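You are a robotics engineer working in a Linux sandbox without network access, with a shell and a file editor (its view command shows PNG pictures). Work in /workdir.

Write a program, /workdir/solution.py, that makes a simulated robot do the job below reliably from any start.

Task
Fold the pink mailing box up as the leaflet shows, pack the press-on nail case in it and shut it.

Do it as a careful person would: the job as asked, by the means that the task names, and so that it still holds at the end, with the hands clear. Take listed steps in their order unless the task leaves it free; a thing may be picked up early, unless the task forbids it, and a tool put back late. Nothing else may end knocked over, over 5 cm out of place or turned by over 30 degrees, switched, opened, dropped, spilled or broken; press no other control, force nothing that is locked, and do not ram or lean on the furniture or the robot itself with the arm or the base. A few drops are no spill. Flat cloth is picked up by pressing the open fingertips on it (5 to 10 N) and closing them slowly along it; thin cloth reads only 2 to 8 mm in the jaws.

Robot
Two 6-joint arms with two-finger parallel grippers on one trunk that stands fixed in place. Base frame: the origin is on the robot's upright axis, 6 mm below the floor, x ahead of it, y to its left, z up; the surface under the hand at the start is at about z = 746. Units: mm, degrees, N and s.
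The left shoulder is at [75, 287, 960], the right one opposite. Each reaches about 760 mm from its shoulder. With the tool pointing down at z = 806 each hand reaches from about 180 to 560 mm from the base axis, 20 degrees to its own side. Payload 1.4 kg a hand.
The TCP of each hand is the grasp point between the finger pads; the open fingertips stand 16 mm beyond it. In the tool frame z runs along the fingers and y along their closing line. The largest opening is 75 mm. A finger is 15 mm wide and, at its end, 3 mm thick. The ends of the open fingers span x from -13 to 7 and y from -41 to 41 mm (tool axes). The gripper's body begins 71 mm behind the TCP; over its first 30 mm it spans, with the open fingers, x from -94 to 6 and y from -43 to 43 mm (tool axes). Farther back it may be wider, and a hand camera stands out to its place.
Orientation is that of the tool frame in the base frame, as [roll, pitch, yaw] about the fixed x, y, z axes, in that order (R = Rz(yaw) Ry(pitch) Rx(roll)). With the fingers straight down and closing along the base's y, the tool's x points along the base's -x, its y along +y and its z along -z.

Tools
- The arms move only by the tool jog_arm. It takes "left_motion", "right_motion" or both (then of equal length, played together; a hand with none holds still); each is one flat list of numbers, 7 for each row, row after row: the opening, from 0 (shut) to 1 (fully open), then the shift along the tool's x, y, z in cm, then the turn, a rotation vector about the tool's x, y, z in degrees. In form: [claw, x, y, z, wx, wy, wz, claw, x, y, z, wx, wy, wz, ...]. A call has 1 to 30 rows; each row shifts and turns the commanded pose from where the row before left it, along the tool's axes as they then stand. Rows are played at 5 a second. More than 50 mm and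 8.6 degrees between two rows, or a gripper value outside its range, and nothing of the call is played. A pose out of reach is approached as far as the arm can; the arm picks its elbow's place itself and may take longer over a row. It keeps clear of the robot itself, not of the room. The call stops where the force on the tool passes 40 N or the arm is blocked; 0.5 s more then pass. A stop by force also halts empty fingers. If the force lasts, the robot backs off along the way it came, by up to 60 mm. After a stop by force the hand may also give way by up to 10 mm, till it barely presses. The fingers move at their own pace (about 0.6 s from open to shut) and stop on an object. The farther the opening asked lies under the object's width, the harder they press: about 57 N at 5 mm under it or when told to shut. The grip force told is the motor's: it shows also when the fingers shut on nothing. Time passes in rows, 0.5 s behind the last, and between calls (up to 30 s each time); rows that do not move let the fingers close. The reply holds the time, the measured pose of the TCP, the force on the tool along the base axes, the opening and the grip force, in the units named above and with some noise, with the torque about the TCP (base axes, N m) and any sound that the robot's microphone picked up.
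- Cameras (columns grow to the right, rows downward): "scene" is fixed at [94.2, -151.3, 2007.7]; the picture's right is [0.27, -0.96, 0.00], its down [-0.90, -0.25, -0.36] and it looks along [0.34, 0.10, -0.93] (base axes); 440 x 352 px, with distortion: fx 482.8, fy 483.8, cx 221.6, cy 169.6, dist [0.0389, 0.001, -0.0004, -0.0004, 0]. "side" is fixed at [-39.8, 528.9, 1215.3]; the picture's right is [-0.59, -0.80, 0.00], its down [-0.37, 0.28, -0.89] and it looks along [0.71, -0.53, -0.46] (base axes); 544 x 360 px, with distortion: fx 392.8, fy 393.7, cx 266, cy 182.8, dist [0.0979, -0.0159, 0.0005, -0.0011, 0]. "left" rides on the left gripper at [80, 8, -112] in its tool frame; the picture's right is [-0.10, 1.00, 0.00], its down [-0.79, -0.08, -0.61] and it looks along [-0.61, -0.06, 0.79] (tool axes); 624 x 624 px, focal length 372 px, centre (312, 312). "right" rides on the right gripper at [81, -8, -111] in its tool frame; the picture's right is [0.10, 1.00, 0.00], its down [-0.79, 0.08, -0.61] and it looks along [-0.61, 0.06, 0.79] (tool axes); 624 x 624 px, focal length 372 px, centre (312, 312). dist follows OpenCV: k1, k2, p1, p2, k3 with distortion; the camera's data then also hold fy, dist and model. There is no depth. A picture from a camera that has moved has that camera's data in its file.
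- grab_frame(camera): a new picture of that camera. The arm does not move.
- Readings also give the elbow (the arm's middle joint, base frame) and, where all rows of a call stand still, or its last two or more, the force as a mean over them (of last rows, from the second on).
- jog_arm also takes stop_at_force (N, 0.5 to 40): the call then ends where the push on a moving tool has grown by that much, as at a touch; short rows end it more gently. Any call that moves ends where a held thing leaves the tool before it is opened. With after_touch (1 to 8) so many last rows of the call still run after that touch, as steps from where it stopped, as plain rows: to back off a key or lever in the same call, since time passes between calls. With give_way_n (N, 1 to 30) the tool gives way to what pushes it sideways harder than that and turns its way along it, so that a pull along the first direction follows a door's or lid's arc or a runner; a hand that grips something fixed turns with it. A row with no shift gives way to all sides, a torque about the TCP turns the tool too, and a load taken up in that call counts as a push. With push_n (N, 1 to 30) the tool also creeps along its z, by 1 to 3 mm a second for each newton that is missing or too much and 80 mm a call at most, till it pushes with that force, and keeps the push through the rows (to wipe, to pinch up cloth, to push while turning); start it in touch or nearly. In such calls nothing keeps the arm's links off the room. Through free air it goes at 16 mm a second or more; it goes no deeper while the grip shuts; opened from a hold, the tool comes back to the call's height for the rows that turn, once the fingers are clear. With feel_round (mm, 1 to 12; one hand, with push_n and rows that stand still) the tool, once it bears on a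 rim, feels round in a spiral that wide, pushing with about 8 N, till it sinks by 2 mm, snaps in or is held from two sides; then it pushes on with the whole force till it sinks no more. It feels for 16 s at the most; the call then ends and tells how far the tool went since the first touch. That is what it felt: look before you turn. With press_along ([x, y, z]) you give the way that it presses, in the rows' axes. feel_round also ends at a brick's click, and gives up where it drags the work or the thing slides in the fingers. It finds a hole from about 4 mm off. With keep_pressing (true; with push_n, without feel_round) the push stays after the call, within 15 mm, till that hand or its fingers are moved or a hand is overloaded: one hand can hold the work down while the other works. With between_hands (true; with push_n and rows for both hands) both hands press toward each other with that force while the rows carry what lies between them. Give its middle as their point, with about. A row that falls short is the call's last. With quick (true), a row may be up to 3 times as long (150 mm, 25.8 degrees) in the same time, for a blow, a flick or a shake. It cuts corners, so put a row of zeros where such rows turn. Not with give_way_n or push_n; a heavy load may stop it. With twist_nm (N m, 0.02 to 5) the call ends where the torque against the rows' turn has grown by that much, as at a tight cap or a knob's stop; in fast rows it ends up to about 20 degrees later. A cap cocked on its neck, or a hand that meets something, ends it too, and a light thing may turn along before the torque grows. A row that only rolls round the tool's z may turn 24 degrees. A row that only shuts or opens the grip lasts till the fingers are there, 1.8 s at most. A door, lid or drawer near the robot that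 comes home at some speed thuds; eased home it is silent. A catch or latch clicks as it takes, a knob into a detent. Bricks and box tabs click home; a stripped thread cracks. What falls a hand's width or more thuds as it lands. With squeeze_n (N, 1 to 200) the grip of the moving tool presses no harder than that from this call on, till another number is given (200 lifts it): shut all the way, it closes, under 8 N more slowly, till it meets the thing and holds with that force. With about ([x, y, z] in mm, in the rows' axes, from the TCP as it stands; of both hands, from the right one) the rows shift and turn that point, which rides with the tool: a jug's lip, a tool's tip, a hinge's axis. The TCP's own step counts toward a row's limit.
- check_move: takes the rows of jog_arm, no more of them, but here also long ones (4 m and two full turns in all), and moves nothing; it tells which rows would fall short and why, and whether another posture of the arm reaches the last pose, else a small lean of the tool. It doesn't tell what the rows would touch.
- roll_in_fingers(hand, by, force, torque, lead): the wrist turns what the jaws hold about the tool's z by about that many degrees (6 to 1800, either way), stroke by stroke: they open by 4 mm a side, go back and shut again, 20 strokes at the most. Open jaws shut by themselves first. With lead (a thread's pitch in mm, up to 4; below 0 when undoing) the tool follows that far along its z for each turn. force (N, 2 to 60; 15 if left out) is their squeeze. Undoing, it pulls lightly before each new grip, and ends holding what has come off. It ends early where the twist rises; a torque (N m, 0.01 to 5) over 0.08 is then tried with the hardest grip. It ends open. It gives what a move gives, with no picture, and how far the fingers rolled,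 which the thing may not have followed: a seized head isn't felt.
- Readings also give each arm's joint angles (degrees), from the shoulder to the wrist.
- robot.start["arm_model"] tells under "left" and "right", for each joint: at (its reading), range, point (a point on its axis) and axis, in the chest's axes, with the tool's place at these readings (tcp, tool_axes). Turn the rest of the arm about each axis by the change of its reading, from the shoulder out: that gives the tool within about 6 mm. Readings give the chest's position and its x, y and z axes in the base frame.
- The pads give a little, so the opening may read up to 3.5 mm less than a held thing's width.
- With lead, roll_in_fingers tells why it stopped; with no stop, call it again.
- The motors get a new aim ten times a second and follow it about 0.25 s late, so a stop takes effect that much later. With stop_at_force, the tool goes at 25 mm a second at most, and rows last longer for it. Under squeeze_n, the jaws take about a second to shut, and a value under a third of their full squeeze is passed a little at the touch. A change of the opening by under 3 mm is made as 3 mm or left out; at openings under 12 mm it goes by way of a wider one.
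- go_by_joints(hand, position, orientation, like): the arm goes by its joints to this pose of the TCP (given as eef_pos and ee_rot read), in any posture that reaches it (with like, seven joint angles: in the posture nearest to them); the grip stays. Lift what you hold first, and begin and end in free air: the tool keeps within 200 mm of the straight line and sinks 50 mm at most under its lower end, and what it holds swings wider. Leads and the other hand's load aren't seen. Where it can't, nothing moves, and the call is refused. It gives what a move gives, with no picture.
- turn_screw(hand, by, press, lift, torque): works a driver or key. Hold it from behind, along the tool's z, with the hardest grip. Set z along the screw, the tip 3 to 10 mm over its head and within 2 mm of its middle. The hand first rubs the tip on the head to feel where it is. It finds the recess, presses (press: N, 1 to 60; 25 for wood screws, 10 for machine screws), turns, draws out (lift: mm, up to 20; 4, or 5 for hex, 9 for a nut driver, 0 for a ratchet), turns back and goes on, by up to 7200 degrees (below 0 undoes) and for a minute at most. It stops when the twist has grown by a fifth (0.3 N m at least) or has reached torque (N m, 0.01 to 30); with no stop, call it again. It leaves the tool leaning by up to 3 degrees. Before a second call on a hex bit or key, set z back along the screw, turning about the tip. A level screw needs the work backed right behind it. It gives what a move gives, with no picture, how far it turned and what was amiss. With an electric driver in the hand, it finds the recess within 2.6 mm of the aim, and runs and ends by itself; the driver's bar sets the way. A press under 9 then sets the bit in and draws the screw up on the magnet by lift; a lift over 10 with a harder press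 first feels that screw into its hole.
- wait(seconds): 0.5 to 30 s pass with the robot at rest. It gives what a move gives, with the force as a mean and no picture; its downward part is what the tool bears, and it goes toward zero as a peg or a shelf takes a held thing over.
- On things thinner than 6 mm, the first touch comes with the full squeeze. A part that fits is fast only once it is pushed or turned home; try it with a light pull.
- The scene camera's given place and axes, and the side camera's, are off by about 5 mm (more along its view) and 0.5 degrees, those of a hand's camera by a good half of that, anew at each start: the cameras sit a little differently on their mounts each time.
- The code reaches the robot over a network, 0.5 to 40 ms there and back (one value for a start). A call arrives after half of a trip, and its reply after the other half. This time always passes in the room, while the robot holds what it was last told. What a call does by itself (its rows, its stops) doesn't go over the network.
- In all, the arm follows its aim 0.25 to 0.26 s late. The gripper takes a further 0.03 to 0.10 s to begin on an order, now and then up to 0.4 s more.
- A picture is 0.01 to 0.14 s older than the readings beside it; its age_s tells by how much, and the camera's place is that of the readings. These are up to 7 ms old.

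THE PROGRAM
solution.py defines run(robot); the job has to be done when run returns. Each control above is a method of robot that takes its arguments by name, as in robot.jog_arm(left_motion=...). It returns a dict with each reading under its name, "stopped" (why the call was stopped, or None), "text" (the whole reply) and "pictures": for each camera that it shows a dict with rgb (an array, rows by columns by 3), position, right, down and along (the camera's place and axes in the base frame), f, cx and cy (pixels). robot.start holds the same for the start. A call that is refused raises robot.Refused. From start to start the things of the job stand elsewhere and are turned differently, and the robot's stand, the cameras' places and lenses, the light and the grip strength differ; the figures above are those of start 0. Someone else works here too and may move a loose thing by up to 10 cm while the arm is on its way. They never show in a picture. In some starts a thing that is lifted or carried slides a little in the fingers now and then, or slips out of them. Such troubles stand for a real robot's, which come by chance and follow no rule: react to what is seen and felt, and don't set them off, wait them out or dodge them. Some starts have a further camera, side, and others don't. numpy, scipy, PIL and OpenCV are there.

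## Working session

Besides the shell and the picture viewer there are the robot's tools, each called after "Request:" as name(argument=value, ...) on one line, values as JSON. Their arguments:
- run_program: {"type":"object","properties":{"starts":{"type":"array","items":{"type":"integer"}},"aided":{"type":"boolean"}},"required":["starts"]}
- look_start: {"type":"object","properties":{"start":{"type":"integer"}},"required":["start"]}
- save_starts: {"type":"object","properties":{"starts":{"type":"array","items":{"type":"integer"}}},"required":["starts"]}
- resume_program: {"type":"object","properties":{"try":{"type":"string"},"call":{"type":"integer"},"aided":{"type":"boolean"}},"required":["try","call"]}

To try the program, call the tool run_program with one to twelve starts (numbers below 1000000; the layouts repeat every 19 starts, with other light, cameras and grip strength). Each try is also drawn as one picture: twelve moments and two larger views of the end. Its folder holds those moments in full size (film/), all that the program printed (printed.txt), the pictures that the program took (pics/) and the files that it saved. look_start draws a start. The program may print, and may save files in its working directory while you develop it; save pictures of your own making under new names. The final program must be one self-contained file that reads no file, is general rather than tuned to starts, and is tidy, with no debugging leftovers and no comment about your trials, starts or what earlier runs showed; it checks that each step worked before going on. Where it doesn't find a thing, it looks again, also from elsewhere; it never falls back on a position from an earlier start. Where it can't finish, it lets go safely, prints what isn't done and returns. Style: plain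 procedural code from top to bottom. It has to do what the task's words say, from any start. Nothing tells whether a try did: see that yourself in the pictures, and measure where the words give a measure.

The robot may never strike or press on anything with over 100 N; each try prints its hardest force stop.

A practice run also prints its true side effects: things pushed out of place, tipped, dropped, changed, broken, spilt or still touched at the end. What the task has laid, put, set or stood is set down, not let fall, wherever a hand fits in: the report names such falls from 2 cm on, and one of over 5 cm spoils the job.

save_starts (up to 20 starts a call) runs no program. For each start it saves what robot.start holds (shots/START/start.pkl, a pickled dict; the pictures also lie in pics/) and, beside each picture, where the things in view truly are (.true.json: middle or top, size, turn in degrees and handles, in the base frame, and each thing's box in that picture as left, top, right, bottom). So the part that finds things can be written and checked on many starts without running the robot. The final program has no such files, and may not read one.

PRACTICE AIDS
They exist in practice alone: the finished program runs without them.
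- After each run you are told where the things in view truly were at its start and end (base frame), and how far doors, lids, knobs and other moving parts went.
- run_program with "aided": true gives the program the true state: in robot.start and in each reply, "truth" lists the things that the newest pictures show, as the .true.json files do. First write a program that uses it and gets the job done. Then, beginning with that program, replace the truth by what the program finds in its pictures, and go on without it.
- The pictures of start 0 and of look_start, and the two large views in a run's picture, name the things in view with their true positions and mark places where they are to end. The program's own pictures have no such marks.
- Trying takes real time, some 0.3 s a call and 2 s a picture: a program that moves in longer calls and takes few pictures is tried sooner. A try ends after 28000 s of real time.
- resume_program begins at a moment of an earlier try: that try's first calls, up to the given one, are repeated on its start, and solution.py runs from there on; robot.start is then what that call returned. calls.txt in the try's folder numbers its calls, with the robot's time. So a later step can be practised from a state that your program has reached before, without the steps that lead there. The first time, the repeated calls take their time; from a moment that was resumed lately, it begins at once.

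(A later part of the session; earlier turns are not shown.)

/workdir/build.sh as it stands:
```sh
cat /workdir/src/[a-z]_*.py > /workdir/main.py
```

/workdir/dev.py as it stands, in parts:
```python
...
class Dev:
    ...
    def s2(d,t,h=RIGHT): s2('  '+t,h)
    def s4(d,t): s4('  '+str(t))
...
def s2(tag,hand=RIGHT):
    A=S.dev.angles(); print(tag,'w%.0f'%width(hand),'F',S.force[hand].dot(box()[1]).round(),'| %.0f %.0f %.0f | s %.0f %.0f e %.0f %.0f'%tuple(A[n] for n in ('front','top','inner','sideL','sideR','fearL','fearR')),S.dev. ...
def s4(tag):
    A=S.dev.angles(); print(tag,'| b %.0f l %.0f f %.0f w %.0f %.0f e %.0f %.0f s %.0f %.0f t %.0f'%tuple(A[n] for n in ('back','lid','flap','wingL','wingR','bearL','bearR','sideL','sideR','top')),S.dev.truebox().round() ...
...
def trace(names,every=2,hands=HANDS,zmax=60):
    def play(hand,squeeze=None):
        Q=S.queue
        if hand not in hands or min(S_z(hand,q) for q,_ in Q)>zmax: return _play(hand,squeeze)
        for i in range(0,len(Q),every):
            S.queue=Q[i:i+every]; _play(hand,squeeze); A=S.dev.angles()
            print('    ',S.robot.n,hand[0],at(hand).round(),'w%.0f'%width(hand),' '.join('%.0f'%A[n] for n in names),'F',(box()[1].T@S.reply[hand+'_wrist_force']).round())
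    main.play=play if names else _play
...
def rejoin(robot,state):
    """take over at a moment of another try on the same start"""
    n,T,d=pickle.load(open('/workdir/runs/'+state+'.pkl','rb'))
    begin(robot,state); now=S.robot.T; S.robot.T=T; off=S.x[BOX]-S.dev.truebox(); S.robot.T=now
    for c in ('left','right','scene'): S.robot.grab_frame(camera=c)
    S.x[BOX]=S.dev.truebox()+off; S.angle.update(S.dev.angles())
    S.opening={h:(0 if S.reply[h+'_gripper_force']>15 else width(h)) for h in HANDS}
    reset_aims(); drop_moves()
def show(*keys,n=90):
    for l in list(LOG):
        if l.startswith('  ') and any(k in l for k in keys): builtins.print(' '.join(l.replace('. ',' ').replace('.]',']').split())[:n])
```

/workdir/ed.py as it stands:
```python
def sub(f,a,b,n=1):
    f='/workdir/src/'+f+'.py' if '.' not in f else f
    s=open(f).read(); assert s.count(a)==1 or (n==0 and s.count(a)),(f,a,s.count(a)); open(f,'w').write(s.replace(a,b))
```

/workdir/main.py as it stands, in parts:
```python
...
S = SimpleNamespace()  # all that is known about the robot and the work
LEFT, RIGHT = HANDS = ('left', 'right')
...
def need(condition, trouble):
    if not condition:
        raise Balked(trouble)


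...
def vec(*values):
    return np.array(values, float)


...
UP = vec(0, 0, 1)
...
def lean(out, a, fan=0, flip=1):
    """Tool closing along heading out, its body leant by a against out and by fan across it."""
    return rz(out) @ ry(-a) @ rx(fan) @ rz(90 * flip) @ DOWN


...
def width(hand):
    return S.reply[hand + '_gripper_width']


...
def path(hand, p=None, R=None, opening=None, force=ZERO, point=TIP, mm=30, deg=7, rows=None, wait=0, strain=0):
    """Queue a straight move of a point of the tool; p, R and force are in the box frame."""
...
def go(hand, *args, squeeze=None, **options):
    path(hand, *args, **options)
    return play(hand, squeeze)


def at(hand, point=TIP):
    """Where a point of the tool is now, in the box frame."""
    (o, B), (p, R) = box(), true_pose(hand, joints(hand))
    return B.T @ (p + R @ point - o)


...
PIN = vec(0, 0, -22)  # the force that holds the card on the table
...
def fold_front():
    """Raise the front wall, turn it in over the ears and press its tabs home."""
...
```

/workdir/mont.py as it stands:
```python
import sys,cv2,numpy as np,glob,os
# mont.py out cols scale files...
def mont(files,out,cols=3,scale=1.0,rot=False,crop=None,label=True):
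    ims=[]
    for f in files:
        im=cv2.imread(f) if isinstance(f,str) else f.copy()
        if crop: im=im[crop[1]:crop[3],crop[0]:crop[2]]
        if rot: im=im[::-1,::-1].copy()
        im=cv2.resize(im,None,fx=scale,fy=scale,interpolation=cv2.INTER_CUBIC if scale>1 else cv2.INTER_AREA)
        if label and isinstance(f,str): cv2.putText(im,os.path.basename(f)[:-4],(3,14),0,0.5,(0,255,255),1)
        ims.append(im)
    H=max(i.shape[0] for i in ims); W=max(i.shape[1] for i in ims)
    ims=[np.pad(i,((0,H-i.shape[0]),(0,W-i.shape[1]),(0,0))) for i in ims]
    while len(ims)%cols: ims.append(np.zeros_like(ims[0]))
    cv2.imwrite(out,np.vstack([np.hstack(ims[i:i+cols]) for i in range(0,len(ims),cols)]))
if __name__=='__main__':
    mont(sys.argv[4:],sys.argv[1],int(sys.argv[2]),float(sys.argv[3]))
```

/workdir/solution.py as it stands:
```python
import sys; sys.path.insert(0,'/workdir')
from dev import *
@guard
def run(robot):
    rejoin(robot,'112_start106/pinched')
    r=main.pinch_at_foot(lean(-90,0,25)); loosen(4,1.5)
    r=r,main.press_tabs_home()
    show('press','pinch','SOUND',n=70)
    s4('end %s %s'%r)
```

Request:
resume_program(try="111_start106", call=255, aided=true)

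```text
start 106: the program ran to its end; ended at 619 s after 12 calls; force stops 0; side effects: nail box is still touched; nail box front is still touched; nail box inner is still touched; picture: runs/115_start106/film.png
truly, at the start (base frame, mm): pink mailing box middle [525.0, 154.0, 745.0], turned 16.0 degrees; press-on nail case middle [633.0, -125.0, 754.0], turned -11.0 degrees; pink mailing box inside top [525.0, 155.0, 746.0], turned 16.0 degrees; pink mailing box left back ear middle [397.0, 211.0, 745.0], turned to 0.0 degrees (shut 90.0, open 0.0); pink mailing box left lid wing middle [382.0, 299.0, 745.0], turned to 0.0 degrees (shut 90.0, open 0.0); pink mailing box left side middle [421.0, 124.0, 745.0], turned to 0.0 degrees (shut 90.0, open 0.0); pink mailing box back wall middle [501.0, 241.0, 745.0], turned to -0.0 degrees (shut 90.0, open 0.0); pink mailing box left front ear middle [447.0, 35.0, 745.0], turned to -0.0 degrees (shut 90.0, open 0.0); pink mailing box lid middle [477.0, 323.0, 745.0], turned to 0.0 degrees (shut 90.0, open 0.0); pink mailing box lid flap middle [455.0, 401.0, 745.0], turned to 0.0 degrees (shut 90.0, open 0.0); pink mailing box front wall middle [550.0, 66.0, 745.0], turned to -0.0 degrees (shut 90.0, open 0.0); pink mailing box wall top middle [557.0, 42.0, 745.0], turned to -0.0 degrees (shut 90.0, open 0.0); pink mailing box inner wall middle [564.0, 19.0, 745.0], turned to 0.0 degrees (shut 90.0, open 0.0); pink mailing box right lid wing middle [571.0, 353.0, 745.0], turned to 0.0 degrees (shut 90.0, open 0.0); pink mailing box right back ear middle [605.0, 270.0, 745.0], turned to 0.0 degrees (shut 90.0, open 0.0); pink mailing box right side middle [629.0, 183.0, 745.0], turned to 0.0 degrees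 (shut 90.0, open 0.0)
truly, at the end (base frame, mm): pink mailing box middle [443.0, 129.0, 745.0], turned 16.0 degrees; press-on nail case middle [633.0, -125.0, 754.0], turned -11.0 degrees; pink mailing box inside top [443.0, 130.0, 746.0], turned 16.0 degrees; pink mailing box left front ear middle [402.0, 49.0, 768.0], turned to 89.7 degrees (shut 90.0, open 0.0); pink mailing box front wall middle [462.0, 62.0, 766.0], turned to 90.3 degrees (shut 90.0, open 0.0); pink mailing box inner wall middle [458.0, 76.0, 778.0], turned to 132.2 degrees (shut 90.0, open 0.0); pink mailing box wall top middle [462.0, 63.0, 791.0], turned to 9.7 degrees (shut 90.0, open 0.0); pink mailing box left side middle [359.0, 105.0, 766.0], turned to 86.3 degrees (shut 90.0, open 0.0); pink mailing box right back ear middle [487.0, 207.0, 768.0], turned to 93.7 degrees (shut 90.0, open 0.0); pink mailing box right side middle [528.0, 152.0, 766.0], turned to 86.3 degrees (shut 90.0, open 0.0); pink mailing box right front ear middle [520.0, 81.0, 768.0], turned to 89.7 degrees (shut 90.0, open 0.0); pink mailing box left back ear middle [365.0, 174.0, 768.0], turned to 91.9 degrees (shut 90.0, open 0.0); pink mailing box back wall middle [419.0, 216.0, 745.0], turned to -0.0 degrees (shut 90.0, open 0.0); pink mailing box right lid wing middle [490.0, 327.0, 745.0], turned to 0.1 degrees (shut 90.0, open 0.0); pink mailing box lid middle [396.0, 298.0, 745.0], turned to 0.0 degrees (shut 90.0, open 0.0); pink mailing box left lid wing middle [301.0, 275.0, 745.0], turned to 0.1 degrees (shut 90.0, open 0.0)
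truly, parts that move: pink mailing box left back ear turns from 90 (shut) to 0 (open) degrees: 0 at the start, 0 to 92.1 on the way, 91.9 at the end; pink mailing box left lid wing turns from 90 (shut) to 0 (open) degrees: 0 at the start, 0 to 0.1 on the way, 0.1 at the end; pink mailing box left side turns from 90 (shut) to 0 (open) degrees: 0 at the start, 0 to 86.3 on the way, 86.3 at the end; pink mailing box back wall turns from 90 (shut) to 0 (open) degrees: -0 at the start, -0 to 5.3 on the way, -0 at the end; pink mailing box left front ear turns from 90 (shut) to 0 (open) degrees: -0 at the start, -0 to 96.4 on the way, 89.7 at the end; pink mailing box lid turns from 90 (shut) to 0 (open) degrees: 0 at the start, 0 to 0 on the way, 0 at the end; pink mailing box lid flap turns from 90 (shut) to 0 (open) degrees: 0 at the start, 0 to 38.2 on the way, 38.2 at the end; pink mailing box front wall turns from 90 (shut) to 0 (open) degrees: -0 at the start, -0 to 91.3 on the way, 90.3 at the end
_home()
        ~~~~~~~~~~~~~~~~~~~~^^
  File "/workdir/main.py", line 1290, in press_tabs_home
    travel(LEFT, aside, rx(-12) @ ry(4) @ stick(-120, 0), 18)
    ~~~~~~^^^^^^^^^^^^^^^^^^^^^^^^^^^^^^^^^^^^^^^^^^^^^^^^^^^
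  File "/workdir/main.py", line 809, in travel
    play(hand, 30)
    ~~~~^^^^^^^^^^
  File "/workdir/main.py", line 715, in play
    raise Balked(f'{hand} hand, {trouble}')
main.Balked: left hand, row 1 (row 1: the arm would meet the other arm; short by 30.0 mm and 1.0 degrees)
```

```bash
cd /workdir && head -12 runs/115_start106/dev.txt | cut -c1-160; ls runs/115_start106/pics; cd runs/115_start106/pics; python3 /workdir/mont.py /workdir/tmp/a.png 3 0.7 $(ls *left.png *right.png | grep -v ^000)
```

```text
  pinch [-25. -26.  51.] w22 F [ 0.  0. -2.] | 91 4 127 | s 84 92 e 90 99 [443. 129.  16.]
  pinch [-24. -24.  10.] w30 F [ 0.  0. -2.] | 90 11 131 | s 86 86 e 90 90 [443. 129.  16.]
  stop 261 row 1 (row 1: the arm would meet the other arm; short by 30.0 mm and 1.0 degrees)
_home()
        ~~~~~~~~~~~~~~~~~~~~^^
  File "/workdir/main.py", line 1290, in press_tabs_home
    travel(LEFT, aside, rx(-12) @ ry(4) @ stick(-120, 0), 18)
    ~~~~~~^^^^^^^^^^^^^^^^^^^^^^^^^^^^^^^^^^^^^^^^^^^^^^^^^^^
  File "/workdir/main.py", line 809, in travel
    play(hand, 30)
    ~~~~^^^^^^^^^^
  File "/workdir/main.py", line 715, in play
302_left.json
302_left.png
303_right.json
303_right.png
304_scene.json
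304_scene.png
310_left.json
310_left.png
```

View /workdir/tmp/a.png

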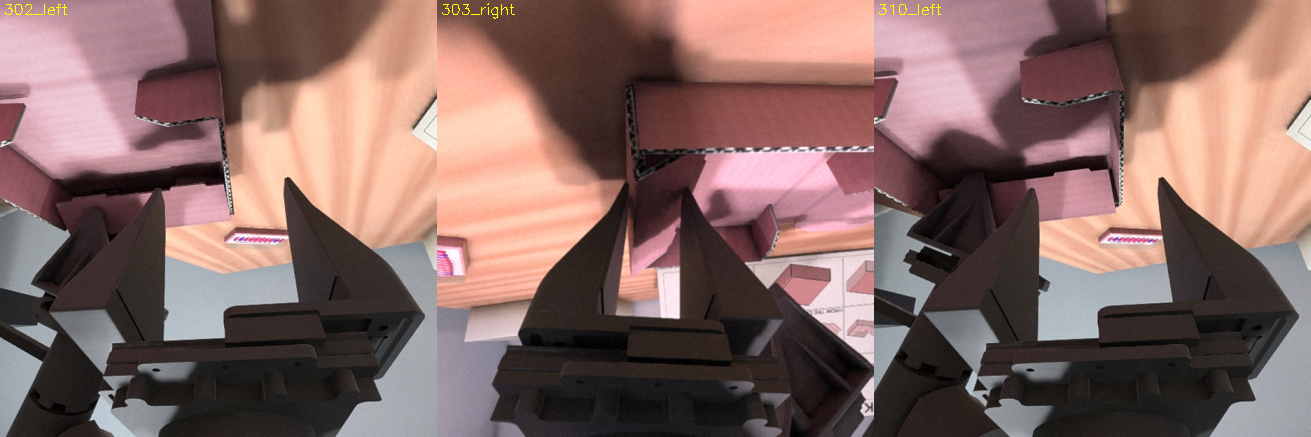

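```bash
cd /workdir && for r in 092_start2 093_start13 106_start87 093_start9 094_start28 103_start68 096_start45; do echo == $r; awk '/ arc w/{p=1} p{print} /MARK pinched/{exit}' runs/$r/dev.txt | sed -E 's/\. / /g; s/\.\]/]/g; s/ +/ /g; s/F \[[^]]*\] //' | awk '/over/{n++; if(n>3 && n%4) {last=$0; next}} !/over/{if(last)print last; last=""} {print; last=""}' | grep -v MARK; done
```

```text
== 092_start2
 arc w53 | 89 8 44 | s 72 74 e 92 93 [403 76 13]
 over 57 w52 | 91 15 58 | s 74 92 e 99 94 [403 77 13]
 over 51 w53 | 91 15 69 | s 76 92 e 100 94 [403 77 13]
 over 48 w53 | 91 15 79 | s 78 92 e 100 94 [403 77 13]
 over 46 w53 | 91 15 87 | s 80 92 e 99 94 [403 77 13]
 over 29 w53 | 90 12 119 | s 84 92 e 90 93 [403 77 13]
 pinch w21 | 91 35 125 | s 86 92 e 90 92 [403 76 14]
 pinch w19 | 91 41 122 | s 87 92 e 90 92 [405 82 13]
== 093_start13
 arc w53 | 83 9 49 | s 72 80 e 91 93 [414 41 14]
 over 56 w52 | 91 14 59 | s 73 92 e 99 94 [415 41 14]
 over 51 w53 | 91 14 73 | s 76 92 e 100 94 [415 42 14]
 over 48 w53 | 91 14 81 | s 78 92 e 100 94 [415 42 14]
 over 44 w53 | 91 14 89 | s 81 92 e 99 94 [415 42 14]
 over 28 w53 | 90 12 119 | s 84 92 e 90 93 [415 42 14]
 pinch w20 | 91 37 125 | s 87 92 e 90 92 [415 41 15]
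 pinch w18 | 91 44 120 | s 87 92 e 90 92 [417 41 14]
== 106_start87
 arc w53 | 83 8 50 | s 67 75 e 92 94 [429 93 14]
 over 57 w53 | 91 14 58 | s 70 92 e 104 94 [429 93 14]
 over 53 w53 | 91 14 64 | s 71 92 e 106 94 [429 93 14]
 over 51 w53 | 91 14 68 | s 73 92 e 108 94 [429 93 14]
 over 50 w53 | 91 15 72 | s 75 92 e 109 94 [429 93 14]
 over 44 w53 | 91 25 75 | s 82 92 e 114 94 [429 94 14]
 over 30 w53 | 91 41 94 | s 88 92 e 95 94 [429 94 14]
 pinch w18 | 91 45 120 | s 87 92 e 90 92 [429 92 15]
 pinch w16 | 91 54 115 | s 87 92 e 91 92 [436 94 13]
== 093_start9
 arc w53 | 85 9 49 | s 72 75 e 91 93 [397 52 15]
 over 56 w52 | 92 14 59 | s 74 89 e 100 115 [397 53 15]
 over 51 w53 | 92 14 72 | s 76 89 e 101 115 [397 53 15]
 over 47 w53 | 92 14 80 | s 78 90 e 101 119 [397 53 15]
 over 44 w53 | 92 14 88 | s 81 90 e 100 123 [397 53 15]
 over 30 w53 | 90 12 119 | s 84 90 e 90 94 [398 53 15]
 pinch w9 | 91 55 124 | s 87 90 e 90 90 [398 52 16]
 pinch w8 | 91 59 120 | s 88 90 e 90 90 [399 51 15]
== 094_start28
 arc w52 | 81 9 50 | s 70 74 e 91 93 [407 45 15]
 over 57 w52 | 92 13 59 | s 72 88 e 101 114 [408 45 14]
 over 52 w52 | 92 13 68 | s 74 88 e 103 115 [408 45 14]
 over 48 w52 | 92 13 77 | s 77 88 e 104 117 [408 45 14]
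 over 46 w52 | 92 13 82 | s 79 88 e 105 120 [408 45 14]
 over 40 w52 | 92 14 92 | s 83 91 e 103 126 [408 46 14]
 over 36 w53 | 91 13 99 | s 84 92 e 100 120 [408 46 14]
Trouble with the front wall: the inner wall does not go over the ears
 trouble #201 [408 46 730 14] est [ 3 -3 1 0] front=91(0) top=12(0) inner=100(30) sideL=84(71) fearL=100(93) bearL=91(90) sideR=92(76) fearR=118(94) bearR=92(93)
 arc w60 | 84 3 70 | s 76 78 e 91 93 [407 45 14]
 over 45 w46 | 83 6 98 | s 80 92 e 95 93 [407 46 14]
 over 29 w46 | 84 10 121 | s 88 92 e 89 93 [407 45 14]
 pinch w14 | 91 43 128 | s 90 92 e 90 90 [408 44 15]
 pinch w9 | 91 58 122 | s 90 92 e 90 90 [410 45 14]
== 103_start68
 arc w53 | 77 10 66 | s 70 75 e 92 95 [409 52 14]
 over 57 w53 | 92 11 62 | s 72 91 e 102 117 [409 52 14]
 over 52 w53 | 92 12 72 | s 75 91 e 104 117 [409 52 14]
 over 49 w53 | 92 13 78 | s 77 92 e 105 118 [409 52 14]
 over 47 w53 | 92 14 82 | s 79 92 e 106 126 [409 52 14]
 over 19 w53 | 90 12 128 | s 85 92 e 90 94 [409 52 14]
 pinch w19 | 91 39 126 | s 87 92 e 90 91 [410 50 15]
 pinch w9 | 91 58 121 | s 88 91 e 90 90 [411 53 14]
== 096_start45
 arc w53 | 82 8 56 | s 74 76 e 92 93 [414 54 16]
 over 57 w52 | 91 10 65 | s 75 92 e 95 94 [415 54 16]
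 over 50 w53 | 91 10 78 | s 76 92 e 95 94 [415 54 16]
 over 46 w53 | 91 11 88 | s 79 92 e 95 94 [414 54 16]
 over 36 w53 | 91 12 109 | s 82 92 e 91 94 [414 54 16]
 over 25 w53 | 90 13 119 | s 84 92 e 90 93 [414 54 16]
 pinch w18 | 91 43 122 | s 87 92 e 90 92 [414 54 16]
 pinch w12 | 91 64 110 | s 88 92 e 91 92 [415 52 16]
```

```bash
cd /workdir && cat > jam.py <<'P'
import sys; sys.path.insert(0,'/workdir')
from dev import *
@guard
def run(robot):
    rejoin(robot,'112_start106/s11')
    x, outer_toe = -48, vec(6, 0, 16)
    brace=lambda o: outer_toe - [0, o / 2, 0]
    toe=lambda o: outer_toe + [0, o / 2, 0]
    tool=lambda a: lean(-90, a, 25)
    S.opening={LEFT:49,RIGHT:52}
    pinned=at(LEFT,brace(52))
    go(LEFT, pinned, None, 49, .9 * PIN, brace(52), rows=3, wait=3, squeeze=10)
    for count,force in enumerate(np.linspace(10, 18, 22).clip(0, 14.5)):
        z = at(RIGHT, toe(52))[2]
        S.dev.s2('over %.0f %.0f' % (z,width(LEFT)))
        if z < 28: break
        go(RIGHT, vec(x, -38, z), tool(-20), force=vec(0, 1, -force), point=toe(52), rows=2, wait=8)
        if count>1:
            o=(58,49)[count%2]
            go(LEFT, pinned, None, o, .9 * PIN, brace(o+2), rows=2, wait=3)
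    path(RIGHT, vec(x, -44, 22), tool(-14), 44, -9 * UP, toe(44), rows=4, wait=2)
    go(RIGHT, vec(x, -48, 13), tool(-8), 30, vec(0, -1, -5), toe(30), rows=4, wait=2, squeeze=15)
    S.dev.s2('pinch %s'%at(RIGHT).round())
    go(RIGHT, vec(x, -63, 10), tool(-4), 0, rows=3, wait=6, squeeze=40)
    S.dev.s2('pinch %s'%at(RIGHT).round())
    show('over','pinch',n=80)
P
cp jam.py solution.py
```

```text
(no output)
```

Request:
resume_program(try="111_start106", call=245, aided=true)

```text
start 106: the program ran to its end; ended at 591 s after 10 calls; force stops 0; side effects: nail box is still touched; nail box front is still touched; nail box inner is still touched; picture: runs/116_start106/film.png
truly, at the start (base frame, mm): pink mailing box middle [525.0, 154.0, 745.0], turned 16.0 degrees; press-on nail case middle [633.0, -125.0, 754.0], turned -11.0 degrees; pink mailing box inside top [525.0, 155.0, 746.0], turned 16.0 degrees; pink mailing box left back ear middle [397.0, 211.0, 745.0], turned to 0.0 degrees (shut 90.0, open 0.0); pink mailing box left lid wing middle [382.0, 299.0, 745.0], turned to 0.0 degrees (shut 90.0, open 0.0); pink mailing box left side middle [421.0, 124.0, 745.0], turned to 0.0 degrees (shut 90.0, open 0.0); pink mailing box back wall middle [501.0, 241.0, 745.0], turned to -0.0 degrees (shut 90.0, open 0.0); pink mailing box left front ear middle [447.0, 35.0, 745.0], turned to -0.0 degrees (shut 90.0, open 0.0); pink mailing box lid middle [477.0, 323.0, 745.0], turned to 0.0 degrees (shut 90.0, open 0.0); pink mailing box lid flap middle [455.0, 401.0, 745.0], turned to 0.0 degrees (shut 90.0, open 0.0); pink mailing box front wall middle [550.0, 66.0, 745.0], turned to -0.0 degrees (shut 90.0, open 0.0); pink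 mailing box wall top middle [557.0, 42.0, 745.0], turned to -0.0 degrees (shut 90.0, open 0.0); pink mailing box inner wall middle [564.0, 19.0, 745.0], turned to 0.0 degrees (shut 90.0, open 0.0); pink mailing box right lid wing middle [571.0, 353.0, 745.0], turned to 0.0 degrees (shut 90.0, open 0.0); pink mailing box right back ear middle [605.0, 270.0, 745.0], turned to 0.0 degrees (shut 90.0, open 0.0); pink mailing box right side middle [629.0, 183.0, 745.0], turned to 0.0 degrees (shut 90.0, open 0.0)
truly, at the end (base frame, mm): pink mailing box middle [434.0, 105.0, 745.0], turned 14.0 degrees; press-on nail case middle [633.0, -125.0, 754.0], turned -11.0 degrees; pink mailing box inside top [434.0, 107.0, 746.0], turned 14.0 degrees; pink mailing box left front ear middle [392.0, 27.0, 768.0], turned to 90.0 degrees (shut 90.0, open 0.0); pink mailing box right side middle [519.0, 127.0, 766.0], turned to 87.2 degrees (shut 90.0, open 0.0); pink mailing box right back ear middle [479.0, 183.0, 767.0], turned to 93.8 degrees (shut 90.0, open 0.0); pink mailing box inner wall middle [449.0, 45.0, 770.0], turned to 123.5 degrees (shut 90.0, open 0.0); pink mailing box front wall middle [451.0, 39.0, 766.0], turned to 90.7 degrees (shut 90.0, open 0.0); pink mailing box wall top middle [450.0, 42.0, 790.0], turned to 53.6 degrees (shut 90.0, open 0.0); pink mailing box left side middle [349.0, 84.0, 766.0], turned to 87.1 degrees (shut 90.0, open 0.0); pink mailing box right front ear middle [509.0, 57.0, 767.0], turned to 90.0 degrees (shut 90.0, open 0.0); pink mailing box back wall middle [412.0, 193.0, 745.0], turned to 0.0 degrees (shut 90.0, open 0.0); pink mailing box left back ear middle [357.0, 153.0, 767.0], turned to 92.0 degrees (shut 90.0, open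 0.0); pink mailing box right lid wing middle [485.0, 303.0, 745.0], turned to 0.1 degrees (shut 90.0, open 0.0); pink mailing box lid middle [390.0, 276.0, 745.0], turned to -0.0 degrees (shut 90.0, open 0.0); pink mailing box left lid wing middle [295.0, 255.0, 745.0], turned to 0.1 degrees (shut 90.0, open 0.0)
truly, parts that move: pink mailing box left back ear turns from 90 (shut) to 0 (open) degrees: 0 at the start, 0 to 92.1 on the way, 92 at the end; pink mailing box left lid wing turns from 90 (shut) to 0 (open) degrees: 0 at the start, 0 to 0.1 on the way, 0.1 at the end; pink mailing box left side turns from 90 (shut) to 0 (open) degrees: 0 at the start, 0 to 87.1 on the way, 87.1 at the end; pink mailing box back wall turns from 90 (shut) to 0 (open) degrees: -0 at the start, -0 to -0 on the way, 0 at the end; pink mailing box left front ear turns from 90 (shut) to 0 (open) degrees: -0 at the start, -0 to 96.4 on the way, 90 at the end; pink mailing box lid turns from 90 (shut) to 0 (open) degrees: 0 at the start, 0 to 0 on the way, -0 at the end; pink mailing box lid flap turns from 90 (shut) to 0 (open) degrees: 0 at the start, 0 to 0 on the way, 0 at the end; pink mailing box front wall turns from 90 (shut) to 0 (open) degrees: -0 at the start, -0 to 91.3 on the way, 90.7 at the end
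over 43 50 w52 F [0 0 0] | 88 9 100 | s 81 86 e 92 94 [434 106 14]
over 31 50 w52 F [ 0 1 -10] | 91 11 114 | s 82 86 e 91 94 [434 106 14]
over 20 50 w52 F [ 0 1 -10] | 91 15 120 | s 84 86 e 91 93 [434 106 14]
pinch [-48 -61 15] w30 F [-0 -1 -5] | 91 22 126 | s 86 86 e 90 90 [434 106 14]
pinch [-47 -66 14] w9 F [0 0 0] | 91 54 124 | s 87 87 e 90 90 [434 105 14]
```

```bash
cd /workdir && python3 - <<'P'
from ed import sub
sub('f_fold','''    if S.clicked and S.angle['front'] > 82:
        return True
''','''    def hold_side(opening):
        go(LEFT, pinned, None, opening, .9 * PIN, brace(opening + 3), rows=3, wait=3, squeeze=10)

    if S.clicked and S.angle['front'] > 82:
        return True
''')
sub('f_fold','''    go(LEFT, at(LEFT, brace(75)), None, 49, .9 * PIN, brace(52), rows=3, wait=3, squeeze=10)
''','''    pinned = at(LEFT, brace(75))
    hold_side(49)
''')
sub('f_fold','''    for force in np.linspace(10, 18, 22).clip(0, 14.5):
        z = at(RIGHT, toe(52))[2]
        S.dev.s2('over %.0f' % z)  #dev
        if z < 34:
            break
        go(RIGHT, vec(x, -38, z), force=vec(0, 1, -force), point=toe(52), rows=2, wait=15)
    need(z < 34, 'the inner wall does not go over the ears')
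    path(RIGHT, vec(x, -44, 22), tool(-14), 44, -9 * UP, toe(44), rows=4, wait=2)
''','''    for count in range(22):
        z = at(RIGHT, toe(52))[2]
        S.dev.s2('over %.0f' % z)  #dev
        if z < 31:
            break
        if count > 2 and count % 2:  # eased, an ear that is caught under the inner wall springs free
            path(RIGHT, vec(x, -44, z + 5), point=toe(52), rows=3, wait=3)
        go(RIGHT, vec(x, -38, z), force=vec(0, 1, -min(10 + .4 * count, 14.5)), point=toe(52), rows=2, wait=15)
    need(z < 34, 'the inner wall does not go over the ears')
    hold_side(58)
    path(RIGHT, vec(x, -44, 22), tool(-14), 44, -9 * UP, toe(44), rows=4, wait=2)
''')
P
sh build.sh; cat > solution.py <<'P'
import sys; sys.path.insert(0,'/workdir')
from dev import *
@guard
def run(robot):
    rejoin(robot,'112_start106/s11'); S.clicked=False
    trace(['front','top','inner','fearL','fearR','sideL','sideR'],3,[RIGHT],75)
    try: r=main.fold_front()
    except Balked as e: r=e
    s4('end %s'%r)
P
```

```text
(no output)
```

Request:
resume_program(try="111_start106", call=283, aided=true)

```text
start 106: the program ran to its end; ended at 737 s after 56 calls; force stops 0; side effects: nail box is still touched; nail box front is still touched; nail box roll is still touched; nail box inner is still touched; picture: runs/117_start106/film.png
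truly, at the start (base frame, mm): pink mailing box middle [525.0, 154.0, 745.0], turned 16.0 degrees; press-on nail case middle [633.0, -125.0, 754.0], turned -11.0 degrees; pink mailing box inside top [525.0, 155.0, 746.0], turned 16.0 degrees; pink mailing box left back ear middle [397.0, 211.0, 745.0], turned to 0.0 degrees (shut 90.0, open 0.0); pink mailing box left lid wing middle [382.0, 299.0, 745.0], turned to 0.0 degrees (shut 90.0, open 0.0); pink mailing box left side middle [421.0, 124.0, 745.0], turned to 0.0 degrees (shut 90.0, open 0.0); pink mailing box back wall middle [501.0, 241.0, 745.0], turned to -0.0 degrees (shut 90.0, open 0.0); pink mailing box left front ear middle [447.0, 35.0, 745.0], turned to -0.0 degrees (shut 90.0, open 0.0); pink mailing box lid middle [477.0, 323.0, 745.0], turned to 0.0 degrees (shut 90.0, open 0.0); pink mailing box lid flap middle [455.0, 401.0, 745.0], turned to 0.0 degrees (shut 90.0, open 0.0); pink mailing box front wall middle [550.0, 66.0, 745.0], turned to -0.0 degrees (shut 90.0, open 0.0); pink mailing box wall top middle [557.0, 42.0, 745.0], turned to -0.0 degrees (shut 90.0, open 0.0); pink mailing box inner wall middle [564.0, 19.0, 745.0], turned to 0.0 degrees (shut 90.0, open 0.0); pink mailing box right lid wing middle [571.0, 353.0, 745.0], turned to 0.0 degrees (shut 90.0, open 0.0); pink mailing box right back ear middle [605.0, 270.0, 745.0], turned to 0.0 degrees (shut 90.0, open 0.0); pink mailing box right side middle [629.0, 183.0, 745.0], turned to 0.0 degrees (shut 90.0, open 0.0)
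truly, at the end (base frame, mm): pink mailing box middle [436.0, 120.0, 745.0], turned 14.0 degrees; press-on nail case middle [633.0, -125.0, 754.0], turned -11.0 degrees; pink mailing box inside top [435.0, 121.0, 747.0], turned 14.0 degrees; pink mailing box left front ear middle [393.0, 45.0, 766.0], turned to 95.2 degrees (shut 90.0, open 0.0); pink mailing box front wall middle [454.0, 46.0, 766.0], turned to 70.5 degrees (shut 90.0, open 0.0); pink mailing box inner wall middle [450.0, 58.0, 788.0], turned to 108.2 degrees (shut 90.0, open 0.0); pink mailing box wall top middle [455.0, 38.0, 789.0], turned to 14.8 degrees (shut 90.0, open 0.0); pink mailing box left side middle [352.0, 100.0, 767.0], turned to 91.2 degrees (shut 90.0, open 0.0); pink mailing box right back ear middle [481.0, 197.0, 766.0], turned to 93.7 degrees (shut 90.0, open 0.0); pink mailing box right side middle [519.0, 140.0, 767.0], turned to 91.2 degrees (shut 90.0, open 0.0); pink mailing box right front ear middle [508.0, 72.0, 766.0], turned to 95.3 degrees (shut 90.0, open 0.0); pink mailing box back wall middle [415.0, 208.0, 745.0], turned to 0.2 degrees (shut 90.0, open 0.0); pink mailing box left back ear middle [361.0, 168.0, 766.0], turned to 92.0 degrees (shut 90.0, open 0.0); pink mailing box right lid wing middle [489.0, 317.0, 745.0], turned to 0.2 degrees (shut 90.0, open 0.0); pink mailing box lid middle [395.0, 291.0, 745.0], turned to -0.0 degrees (shut 90.0, open 0.0); pink mailing box lid flap middle [376.0, 366.0, 756.0], turned to 38.1 degrees (shut 90.0, open 0.0)
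truly, parts that move: pink mailing box left back ear turns from 90 (shut) to 0 (open) degrees: 0 at the start, 0 to 92 on the way, 92 at the end; pink mailing box left lid wing turns from 90 (shut) to 0 (open) degrees: 0 at the start, 0 to 0.1 on the way, 0.1 at the end; pink mailing box left side turns from 90 (shut) to 0 (open) degrees: 0 at the start, 0 to 91.2 on the way, 91.2 at the end; pink mailing box back wall turns from 90 (shut) to 0 (open) degrees: -0 at the start, -0.1 to 0.2 on the way, 0.2 at the end; pink mailing box left front ear turns from 90 (shut) to 0 (open) degrees: -0 at the start, -0 to 95.9 on the way, 95.2 at the end; pink mailing box lid turns from 90 (shut) to 0 (open) degrees: 0 at the start, 0 to 0 on the way, -0 at the end; pink mailing box lid flap turns from 90 (shut) to 0 (open) degrees: 0 at the start, 0 to 38.2 on the way, 38.1 at the end; pink mailing box front wall turns from 90 (shut) to 0 (open) degrees: -0 at the start, -0 to 90.6 on the way, 70.5 at the end
end the front wall is not doubled | b 0 l -0 f 38 w 0 0 e 92 94 s 91 91 t 15 [436. 120. 744.  13.]
```

```bash
cd /workdir && sed -E 's/\. / /g; s/\.\]/]/g; s/ +/ /g' runs/117_start106/dev.txt | cut -c1-100 | awk '{k=$0; sub(/^ [0-9]+/,"",k); sub(/ F .*/,"",k); if(k!=p)print; p=k}'
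```

```text
 276 r [-177 -351 228] w45 54 44 71 86 86 84 84 F [ 2 -1 2]
 277 r [-118 -305 191] w20 54 44 71 86 86 84 84 F [-0 0 -1]
 278 r [ -75 -254 162] w0 54 44 71 86 86 84 84 F [ 0 -0 1]
 279 r [ -53 -199 142] w0 54 44 71 86 86 84 84 F [ 1 -1 1]
 280 r [ -50 -181 113] w0 54 44 71 86 86 84 84 F [-0 -0 0]
 281 r [ -50 -180 39] w0 54 44 71 86 86 84 84 F [ 2 -1 1]
 283 r [ -44 -127 47] w60 54 44 71 86 86 84 84 F [-0 -1 -0]
 284 r [ -42 -112 49] w60 54 44 71 86 86 84 84 F [-1 -1 2]
 285 r [-43 -91 49] w60 54 44 71 86 86 84 84 F [-2 -0 1]
 286 r [-43 -68 48] w60 54 44 71 86 86 84 84 F [-1 -1 1]
 287 r [-42 -61 44] w60 56 43 70 87 87 83 83 F [-2 -2 1]
 arc w60 F [0 0 0] | 56 43 70 | s 83 83 e 87 87 [436 121 14]
 289 r [-44 -61 33] w44 58 42 80 94 89 89 92 F [ 2 -0 0]
 stop 292 stopped in row 1 (right hand): the held thing left the tool; the commanded pose is now the
 294 r [-45 -61 29] w44 61 42 82 96 89 90 92 F [-1 -2 4]
 over 38 w44 F [ 0 0 -3] | 61 42 82 | s 90 92 e 96 89 [437 122 14]
 295 r [-45 -62 24] w45 61 42 82 96 89 90 92 F [2 2 8]
 296 r [-45 -61 24] w45 60 42 82 95 89 90 92 F [1 3 8]
 297 r [-45 -61 23] w44 60 42 82 94 89 90 92 F [0 2 8]
 298 r [-45 -61 23] w45 60 42 82 92 89 90 92 F [1 2 6]
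 299 r [-45 -61 23] w45 60 42 82 91 89 90 92 F [1 2 8]
 300 r [-45 -61 23] w45 60 42 82 90 89 90 92 F [0 2 8]
 over 32 w45 F [ -0 1 -10] | 60 42 82 | s 90 92 e 90 89 [437 122 14]
 301 r [-48 -59 15] w44 60 41 83 88 89 90 92 F [1 4 7]
 302 r [-50 -58 12] w44 59 41 83 88 89 90 92 F [1 4 5]
 305 r [-50 -58 12] w44 58 41 83 88 89 90 92 F [1 4 5]
 over 20 w44 F [ -0 1 -10] | 58 41 83 | s 90 92 e 88 89 [437 121 14]
 stop 309 stopped in row 5 (right hand): the held thing left the tool; the commanded pose is now the
 310 r [-51 -58 11] w44 58 41 82 88 88 90 90 F [2 3 8]
 312 r [-52 -61 8] w44 60 39 84 90 90 90 90 F [0 1 5]
 313 r [-51 -62 7] w44 61 38 85 91 91 90 90 F [-1 2 5]
 314 r [-50 -63 6] w43 62 29 94 89 90 90 90 F [-2 0 3]
 315 r [-50 -64 5] w43 62 29 95 89 90 90 90 F [-0 1 3]
 316 r [-50 -61 6] w42 67 15 107 92 92 90 90 F [-1 -2 -1]
 pinch w42 F [0 0 0] | 67 15 107 | s 90 90 e 92 92 [436 120 14]
 321 r [-53 -61 6] w41 70 15 108 95 95 91 91 F [-1 -2 1]
 322 r [-53 -60 6] w41 70 15 108 95 95 91 91 F [-2 -1 2]
 pinch [-53 -60 6] w41 F [ 0 0 -2] | 70 15 108 | s 91 91 e 95 95 [436 120 13]
end the front wall is not doubled | b 0 l -0 f 38 w 0 0 e 92 94 s 91 91 t 15 [436 120 744 13]
```

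```bash
cd /workdir && python3 - <<'P'
from ed import sub
sub('f_fold','''        path(RIGHT, vec(x, -105, 68), opening=60, point=toe(60), wait=2)
        path(RIGHT, vec(x, -32, 68), point=toe(60), mm=8)
''','''        path(RIGHT, vec(x, -130, 30), opening=60, point=brace(60), wait=2)
        path(RIGHT, vec(x, -96, 31), point=brace(60), mm=8)
        path(RIGHT, vec(x, -71, 36), tool(-35), 50, vec(0, 5, 1), brace(50), rows=8, wait=2)
''')
sub('f_fold','''        path(RIGHT, vec(x, -36, 40), tool(-25), 44, -3 * UP, toe(44), rows=5)
''','''        path(RIGHT, vec(x, -38, 42), tool(-30), 40, vec(0, 5, -3), toe(40), rows=5)
''')
sub('f_fold','''    for count in range(22):
        z = at(RIGHT, toe(52))[2]
''','''    point, push = toe(S.opening[RIGHT]), 4 if curled else 1
    for count in range(22):
        z = at(RIGHT, point)[2]
''')
sub('f_fold','''            path(RIGHT, vec(x, -44, z + 5), point=toe(52), rows=3, wait=3)
        go(RIGHT, vec(x, -38, z), force=vec(0, 1, -min(10 + .4 * count, 14.5)), point=toe(52), rows=2, wait=15)
''','''            path(RIGHT, vec(x, -44, z + 5), point=point, rows=3, wait=3)
        go(RIGHT, vec(x, -38, z), force=vec(0, push, -min(10 + .4 * count, 14.5)), point=point, rows=2, wait=15)
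''')
P
sh build.sh
cat > tr.sh <<'P'
sed -E 's/\. / /g; s/\.\]/]/g; s/ +/ /g; s/-0\b/0/g' runs/$1/dev.txt | cut -c1-100 | awk '{k=$0; sub(/^ [0-9]+/,"",k); sub(/ F .*/,"",k); sub(/\[.*\]/,"",k); if(k!=p)print; p=k}'
P
```

```text
(no output)
```

Request:
resume_program(try="111_start106", call=283, aided=true)

```text
start 106: the program ran to its end; ended at 776 s after 68 calls; force stops 0; side effects: none; picture: runs/118_start106/film.png
truly, at the start (base frame, mm): pink mailing box middle [525.0, 154.0, 745.0], turned 16.0 degrees; press-on nail case middle [633.0, -125.0, 754.0], turned -11.0 degrees; pink mailing box inside top [525.0, 155.0, 746.0], turned 16.0 degrees; pink mailing box left back ear middle [397.0, 211.0, 745.0], turned to 0.0 degrees (shut 90.0, open 0.0); pink mailing box left lid wing middle [382.0, 299.0, 745.0], turned to 0.0 degrees (shut 90.0, open 0.0); pink mailing box left side middle [421.0, 124.0, 745.0], turned to 0.0 degrees (shut 90.0, open 0.0); pink mailing box back wall middle [501.0, 241.0, 745.0], turned to -0.0 degrees (shut 90.0, open 0.0); pink mailing box left front ear middle [447.0, 35.0, 745.0], turned to -0.0 degrees (shut 90.0, open 0.0); pink mailing box lid middle [477.0, 323.0, 745.0], turned to 0.0 degrees (shut 90.0, open 0.0); pink mailing box lid flap middle [455.0, 401.0, 745.0], turned to 0.0 degrees (shut 90.0, open 0.0); pink mailing box front wall middle [550.0, 66.0, 745.0], turned to -0.0 degrees (shut 90.0, open 0.0); pink mailing box wall top middle [557.0, 42.0, 745.0], turned to -0.0 degrees (shut 90.0, open 0.0); pink mailing box inner wall middle [564.0, 19.0, 745.0], turned to 0.0 degrees (shut 90.0, open 0.0); pink mailing box right lid wing middle [571.0, 353.0, 745.0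], turned to 0.0 degrees (shut 90.0, open 0.0); pink mailing box right back ear middle [605.0, 270.0, 745.0], turned to 0.0 degrees (shut 90.0, open 0.0); pink mailing box right side middle [629.0, 183.0, 745.0], turned to 0.0 degrees (shut 90.0, open 0.0)
truly, at the end (base frame, mm): pink mailing box middle [439.0, 122.0, 745.0], turned 13.0 degrees; press-on nail case middle [633.0, -125.0, 754.0], turned -11.0 degrees; pink mailing box inside top [438.0, 124.0, 746.0], turned 13.0 degrees; pink mailing box wall top middle [454.0, 58.0, 788.0], turned to 92.2 degrees (shut 90.0, open 0.0); pink mailing box inner wall middle [453.0, 61.0, 766.0], turned to 86.9 degrees (shut 90.0, open 0.0); pink mailing box front wall middle [455.0, 54.0, 766.0], turned to 89.3 degrees (shut 90.0, open 0.0); pink mailing box right front ear middle [512.0, 71.0, 766.0], turned to 89.5 degrees (shut 90.0, open 0.0); pink mailing box left front ear middle [396.0, 44.0, 766.0], turned to 89.5 degrees (shut 90.0, open 0.0); pink mailing box right side middle [523.0, 141.0, 766.0], turned to 89.7 degrees (shut 90.0, open 0.0); pink mailing box left side middle [354.0, 102.0, 766.0], turned to 89.7 degrees (shut 90.0, open 0.0); pink mailing box right back ear middle [485.0, 198.0, 766.0], turned to 93.7 degrees (shut 90.0, open 0.0); pink mailing box left back ear middle [364.0, 171.0, 766.0], turned to 91.9 degrees (shut 90.0, open 0.0); pink mailing box back wall middle [418.0, 210.0, 745.0], turned to -0.0 degrees (shut 90.0, open 0.0); pink mailing box lid middle [399.0, 294.0, 745.0], turned to -0.0 degrees (shut 90.0, open 0.0); pink mailing box right lid wing middle [494.0, 318.0, 745.0], turned to 0.2 degrees (shut 90.0, open 0.0); pink mailing box left lid wing middle [303.0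, 274.0, 745.0], turned to 0.1 degrees (shut 90.0, open 0.0)
truly, parts that move: pink mailing box left back ear turns from 90 (shut) to 0 (open) degrees: 0 at the start, 0 to 92 on the way, 91.9 at the end; pink mailing box left lid wing turns from 90 (shut) to 0 (open) degrees: 0 at the start, 0 to 0.1 on the way, 0.1 at the end; pink mailing box left side turns from 90 (shut) to 0 (open) degrees: 0 at the start, 0 to 89.7 on the way, 89.7 at the end; pink mailing box back wall turns from 90 (shut) to 0 (open) degrees: -0 at the start, -0.4 to 0.3 on the way, -0 at the end; pink mailing box left front ear turns from 90 (shut) to 0 (open) degrees: -0 at the start, -0 to 95.5 on the way, 89.5 at the end; pink mailing box lid turns from 90 (shut) to 0 (open) degrees: 0 at the start, 0 to 0 on the way, -0 at the end; pink mailing box lid flap turns from 90 (shut) to 0 (open) degrees: 0 at the start, 0 to 38.2 on the way, 38.1 at the end; pink mailing box front wall turns from 90 (shut) to 0 (open) degrees: -0 at the start, -0 to 91.2 on the way, 89.3 at the end
end True | b -0 l -0 f 38 w 0 0 e 92 94 s 90 90 t 92 [439. 122. 744.  13.]
```

```bash
cd /workdir && sh tr.sh 118_start106
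```

```text
 276 r [-177 -351 227] w50 54 44 71 86 86 84 84 F [ 1 -1 1]
 277 r [-118 -305 191] w20 54 44 71 86 86 84 84 F [0 0 0]
 278 r [ -75 -253 163] w0 54 44 71 86 86 84 84 F [0 0 1]
 283 r [ -42 -110 54] w60 54 44 71 86 86 84 84 F [-1 0 -1]
 286 r [-43 -70 54] w50 60 43 70 88 88 83 83 F [-1 0 -1]
 287 r [-43 -55 58] w50 81 39 66 88 104 81 83 F [-2 -2 -1]
 288 r [-44 -46 58] w50 91 38 65 95 110 81 85 F [-4 -6 1]
 289 r [-43 -46 58] w50 91 38 65 96 108 81 84 F [-2 -6 0]
 arc w50 F [0 5 1] | 91 38 65 | s 81 84 e 96 108 [436 121 14]
 291 r [-44 -47 48] w40 91 38 65 95 96 81 91 F [-1 -3 1]
 292 r [-46 -48 36] w40 87 37 67 92 94 81 91 F [-3 -4 4]
 over 44 w40 F [0 5 -3] | 87 37 67 | s 81 91 e 92 94 [436 124 13]
 293 r [-51 -51 30] w40 84 38 78 88 94 82 91 F [2 3 3]
 294 r [-52 -51 30] w40 84 39 79 88 94 83 91 F [1 1 3]
 295 r [-53 -51 29] w40 84 40 79 88 94 83 91 F [2 1 2]
 296 r [-53 -52 29] w40 84 41 79 89 94 84 91 F [2 2 2]
 297 r [-54 -52 29] w40 84 42 79 89 94 84 91 F [2 1 3]
 298 r [-54 -52 29] w40 84 43 79 89 94 84 91 F [1 2 3]
 over 36 w40 F [ 0 4 -10] | 84 43 79 | s 84 91 e 89 94 [436 124 13]
 299 r [-61 -56 11] w40 87 54 94 89 92 86 91 F [-1 -3 12]
 over 18 w40 F [ 0 4 -10] | 87 54 94 | s 86 91 e 89 92 [436 124 13]
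 306 r [-60 -56 8] w44 87 53 92 89 89 87 87 F [-2 1 6]
 307 r [-60 -56 7] w44 87 53 93 89 89 87 87 F [-2 3 5]
 308 r [-59 -60 5] w31 89 56 104 89 89 87 87 F [-3 1 5]
 310 r [-57 -62 5] w10 90 62 117 90 90 88 88 F [-3 -2 1]
 pinch w10 F [0 0 0] | 90 62 117 | s 88 88 e 90 90 [437 123 13]
 315 r [-58 -62 6] w9 90 64 116 90 90 88 88 F [-1 -2 3]
 pinch [-58 -62 6] w9 F [ 0 0 -2] | 90 64 116 | s 88 88 e 90 90 [439 122 13]
 MARK pinched 317
 press [ 64 -62 46] w18 F [ 0 0 -8] | 90 64 116 | s 88 88 e 90 90 [438 121 13]
 SOUND 323 heard click, click
 323 r [-58 -64 7] w12 90 82 98 90 90 89 89 F [-2 -1 0]
 pinch w12 F [0 0 0] | 90 82 98 | s 89 89 e 90 90 [438 121 14]
 325 r [-58 -67 6] w29 90 82 98 90 90 89 89 F [0 -1 2]
 press [ 59 -58 32] w18 F [ 0 0 -28] | 91 90 91 | s 89 89 e 90 90 [439 121 13]
 332 r [-56 -67 46] w40 89 92 87 90 90 90 90 F [-1 0 -2]
end True | b 0 l 0 f 38 w 0 0 e 92 94 s 90 90 t 92 [439 122 744 13]
```

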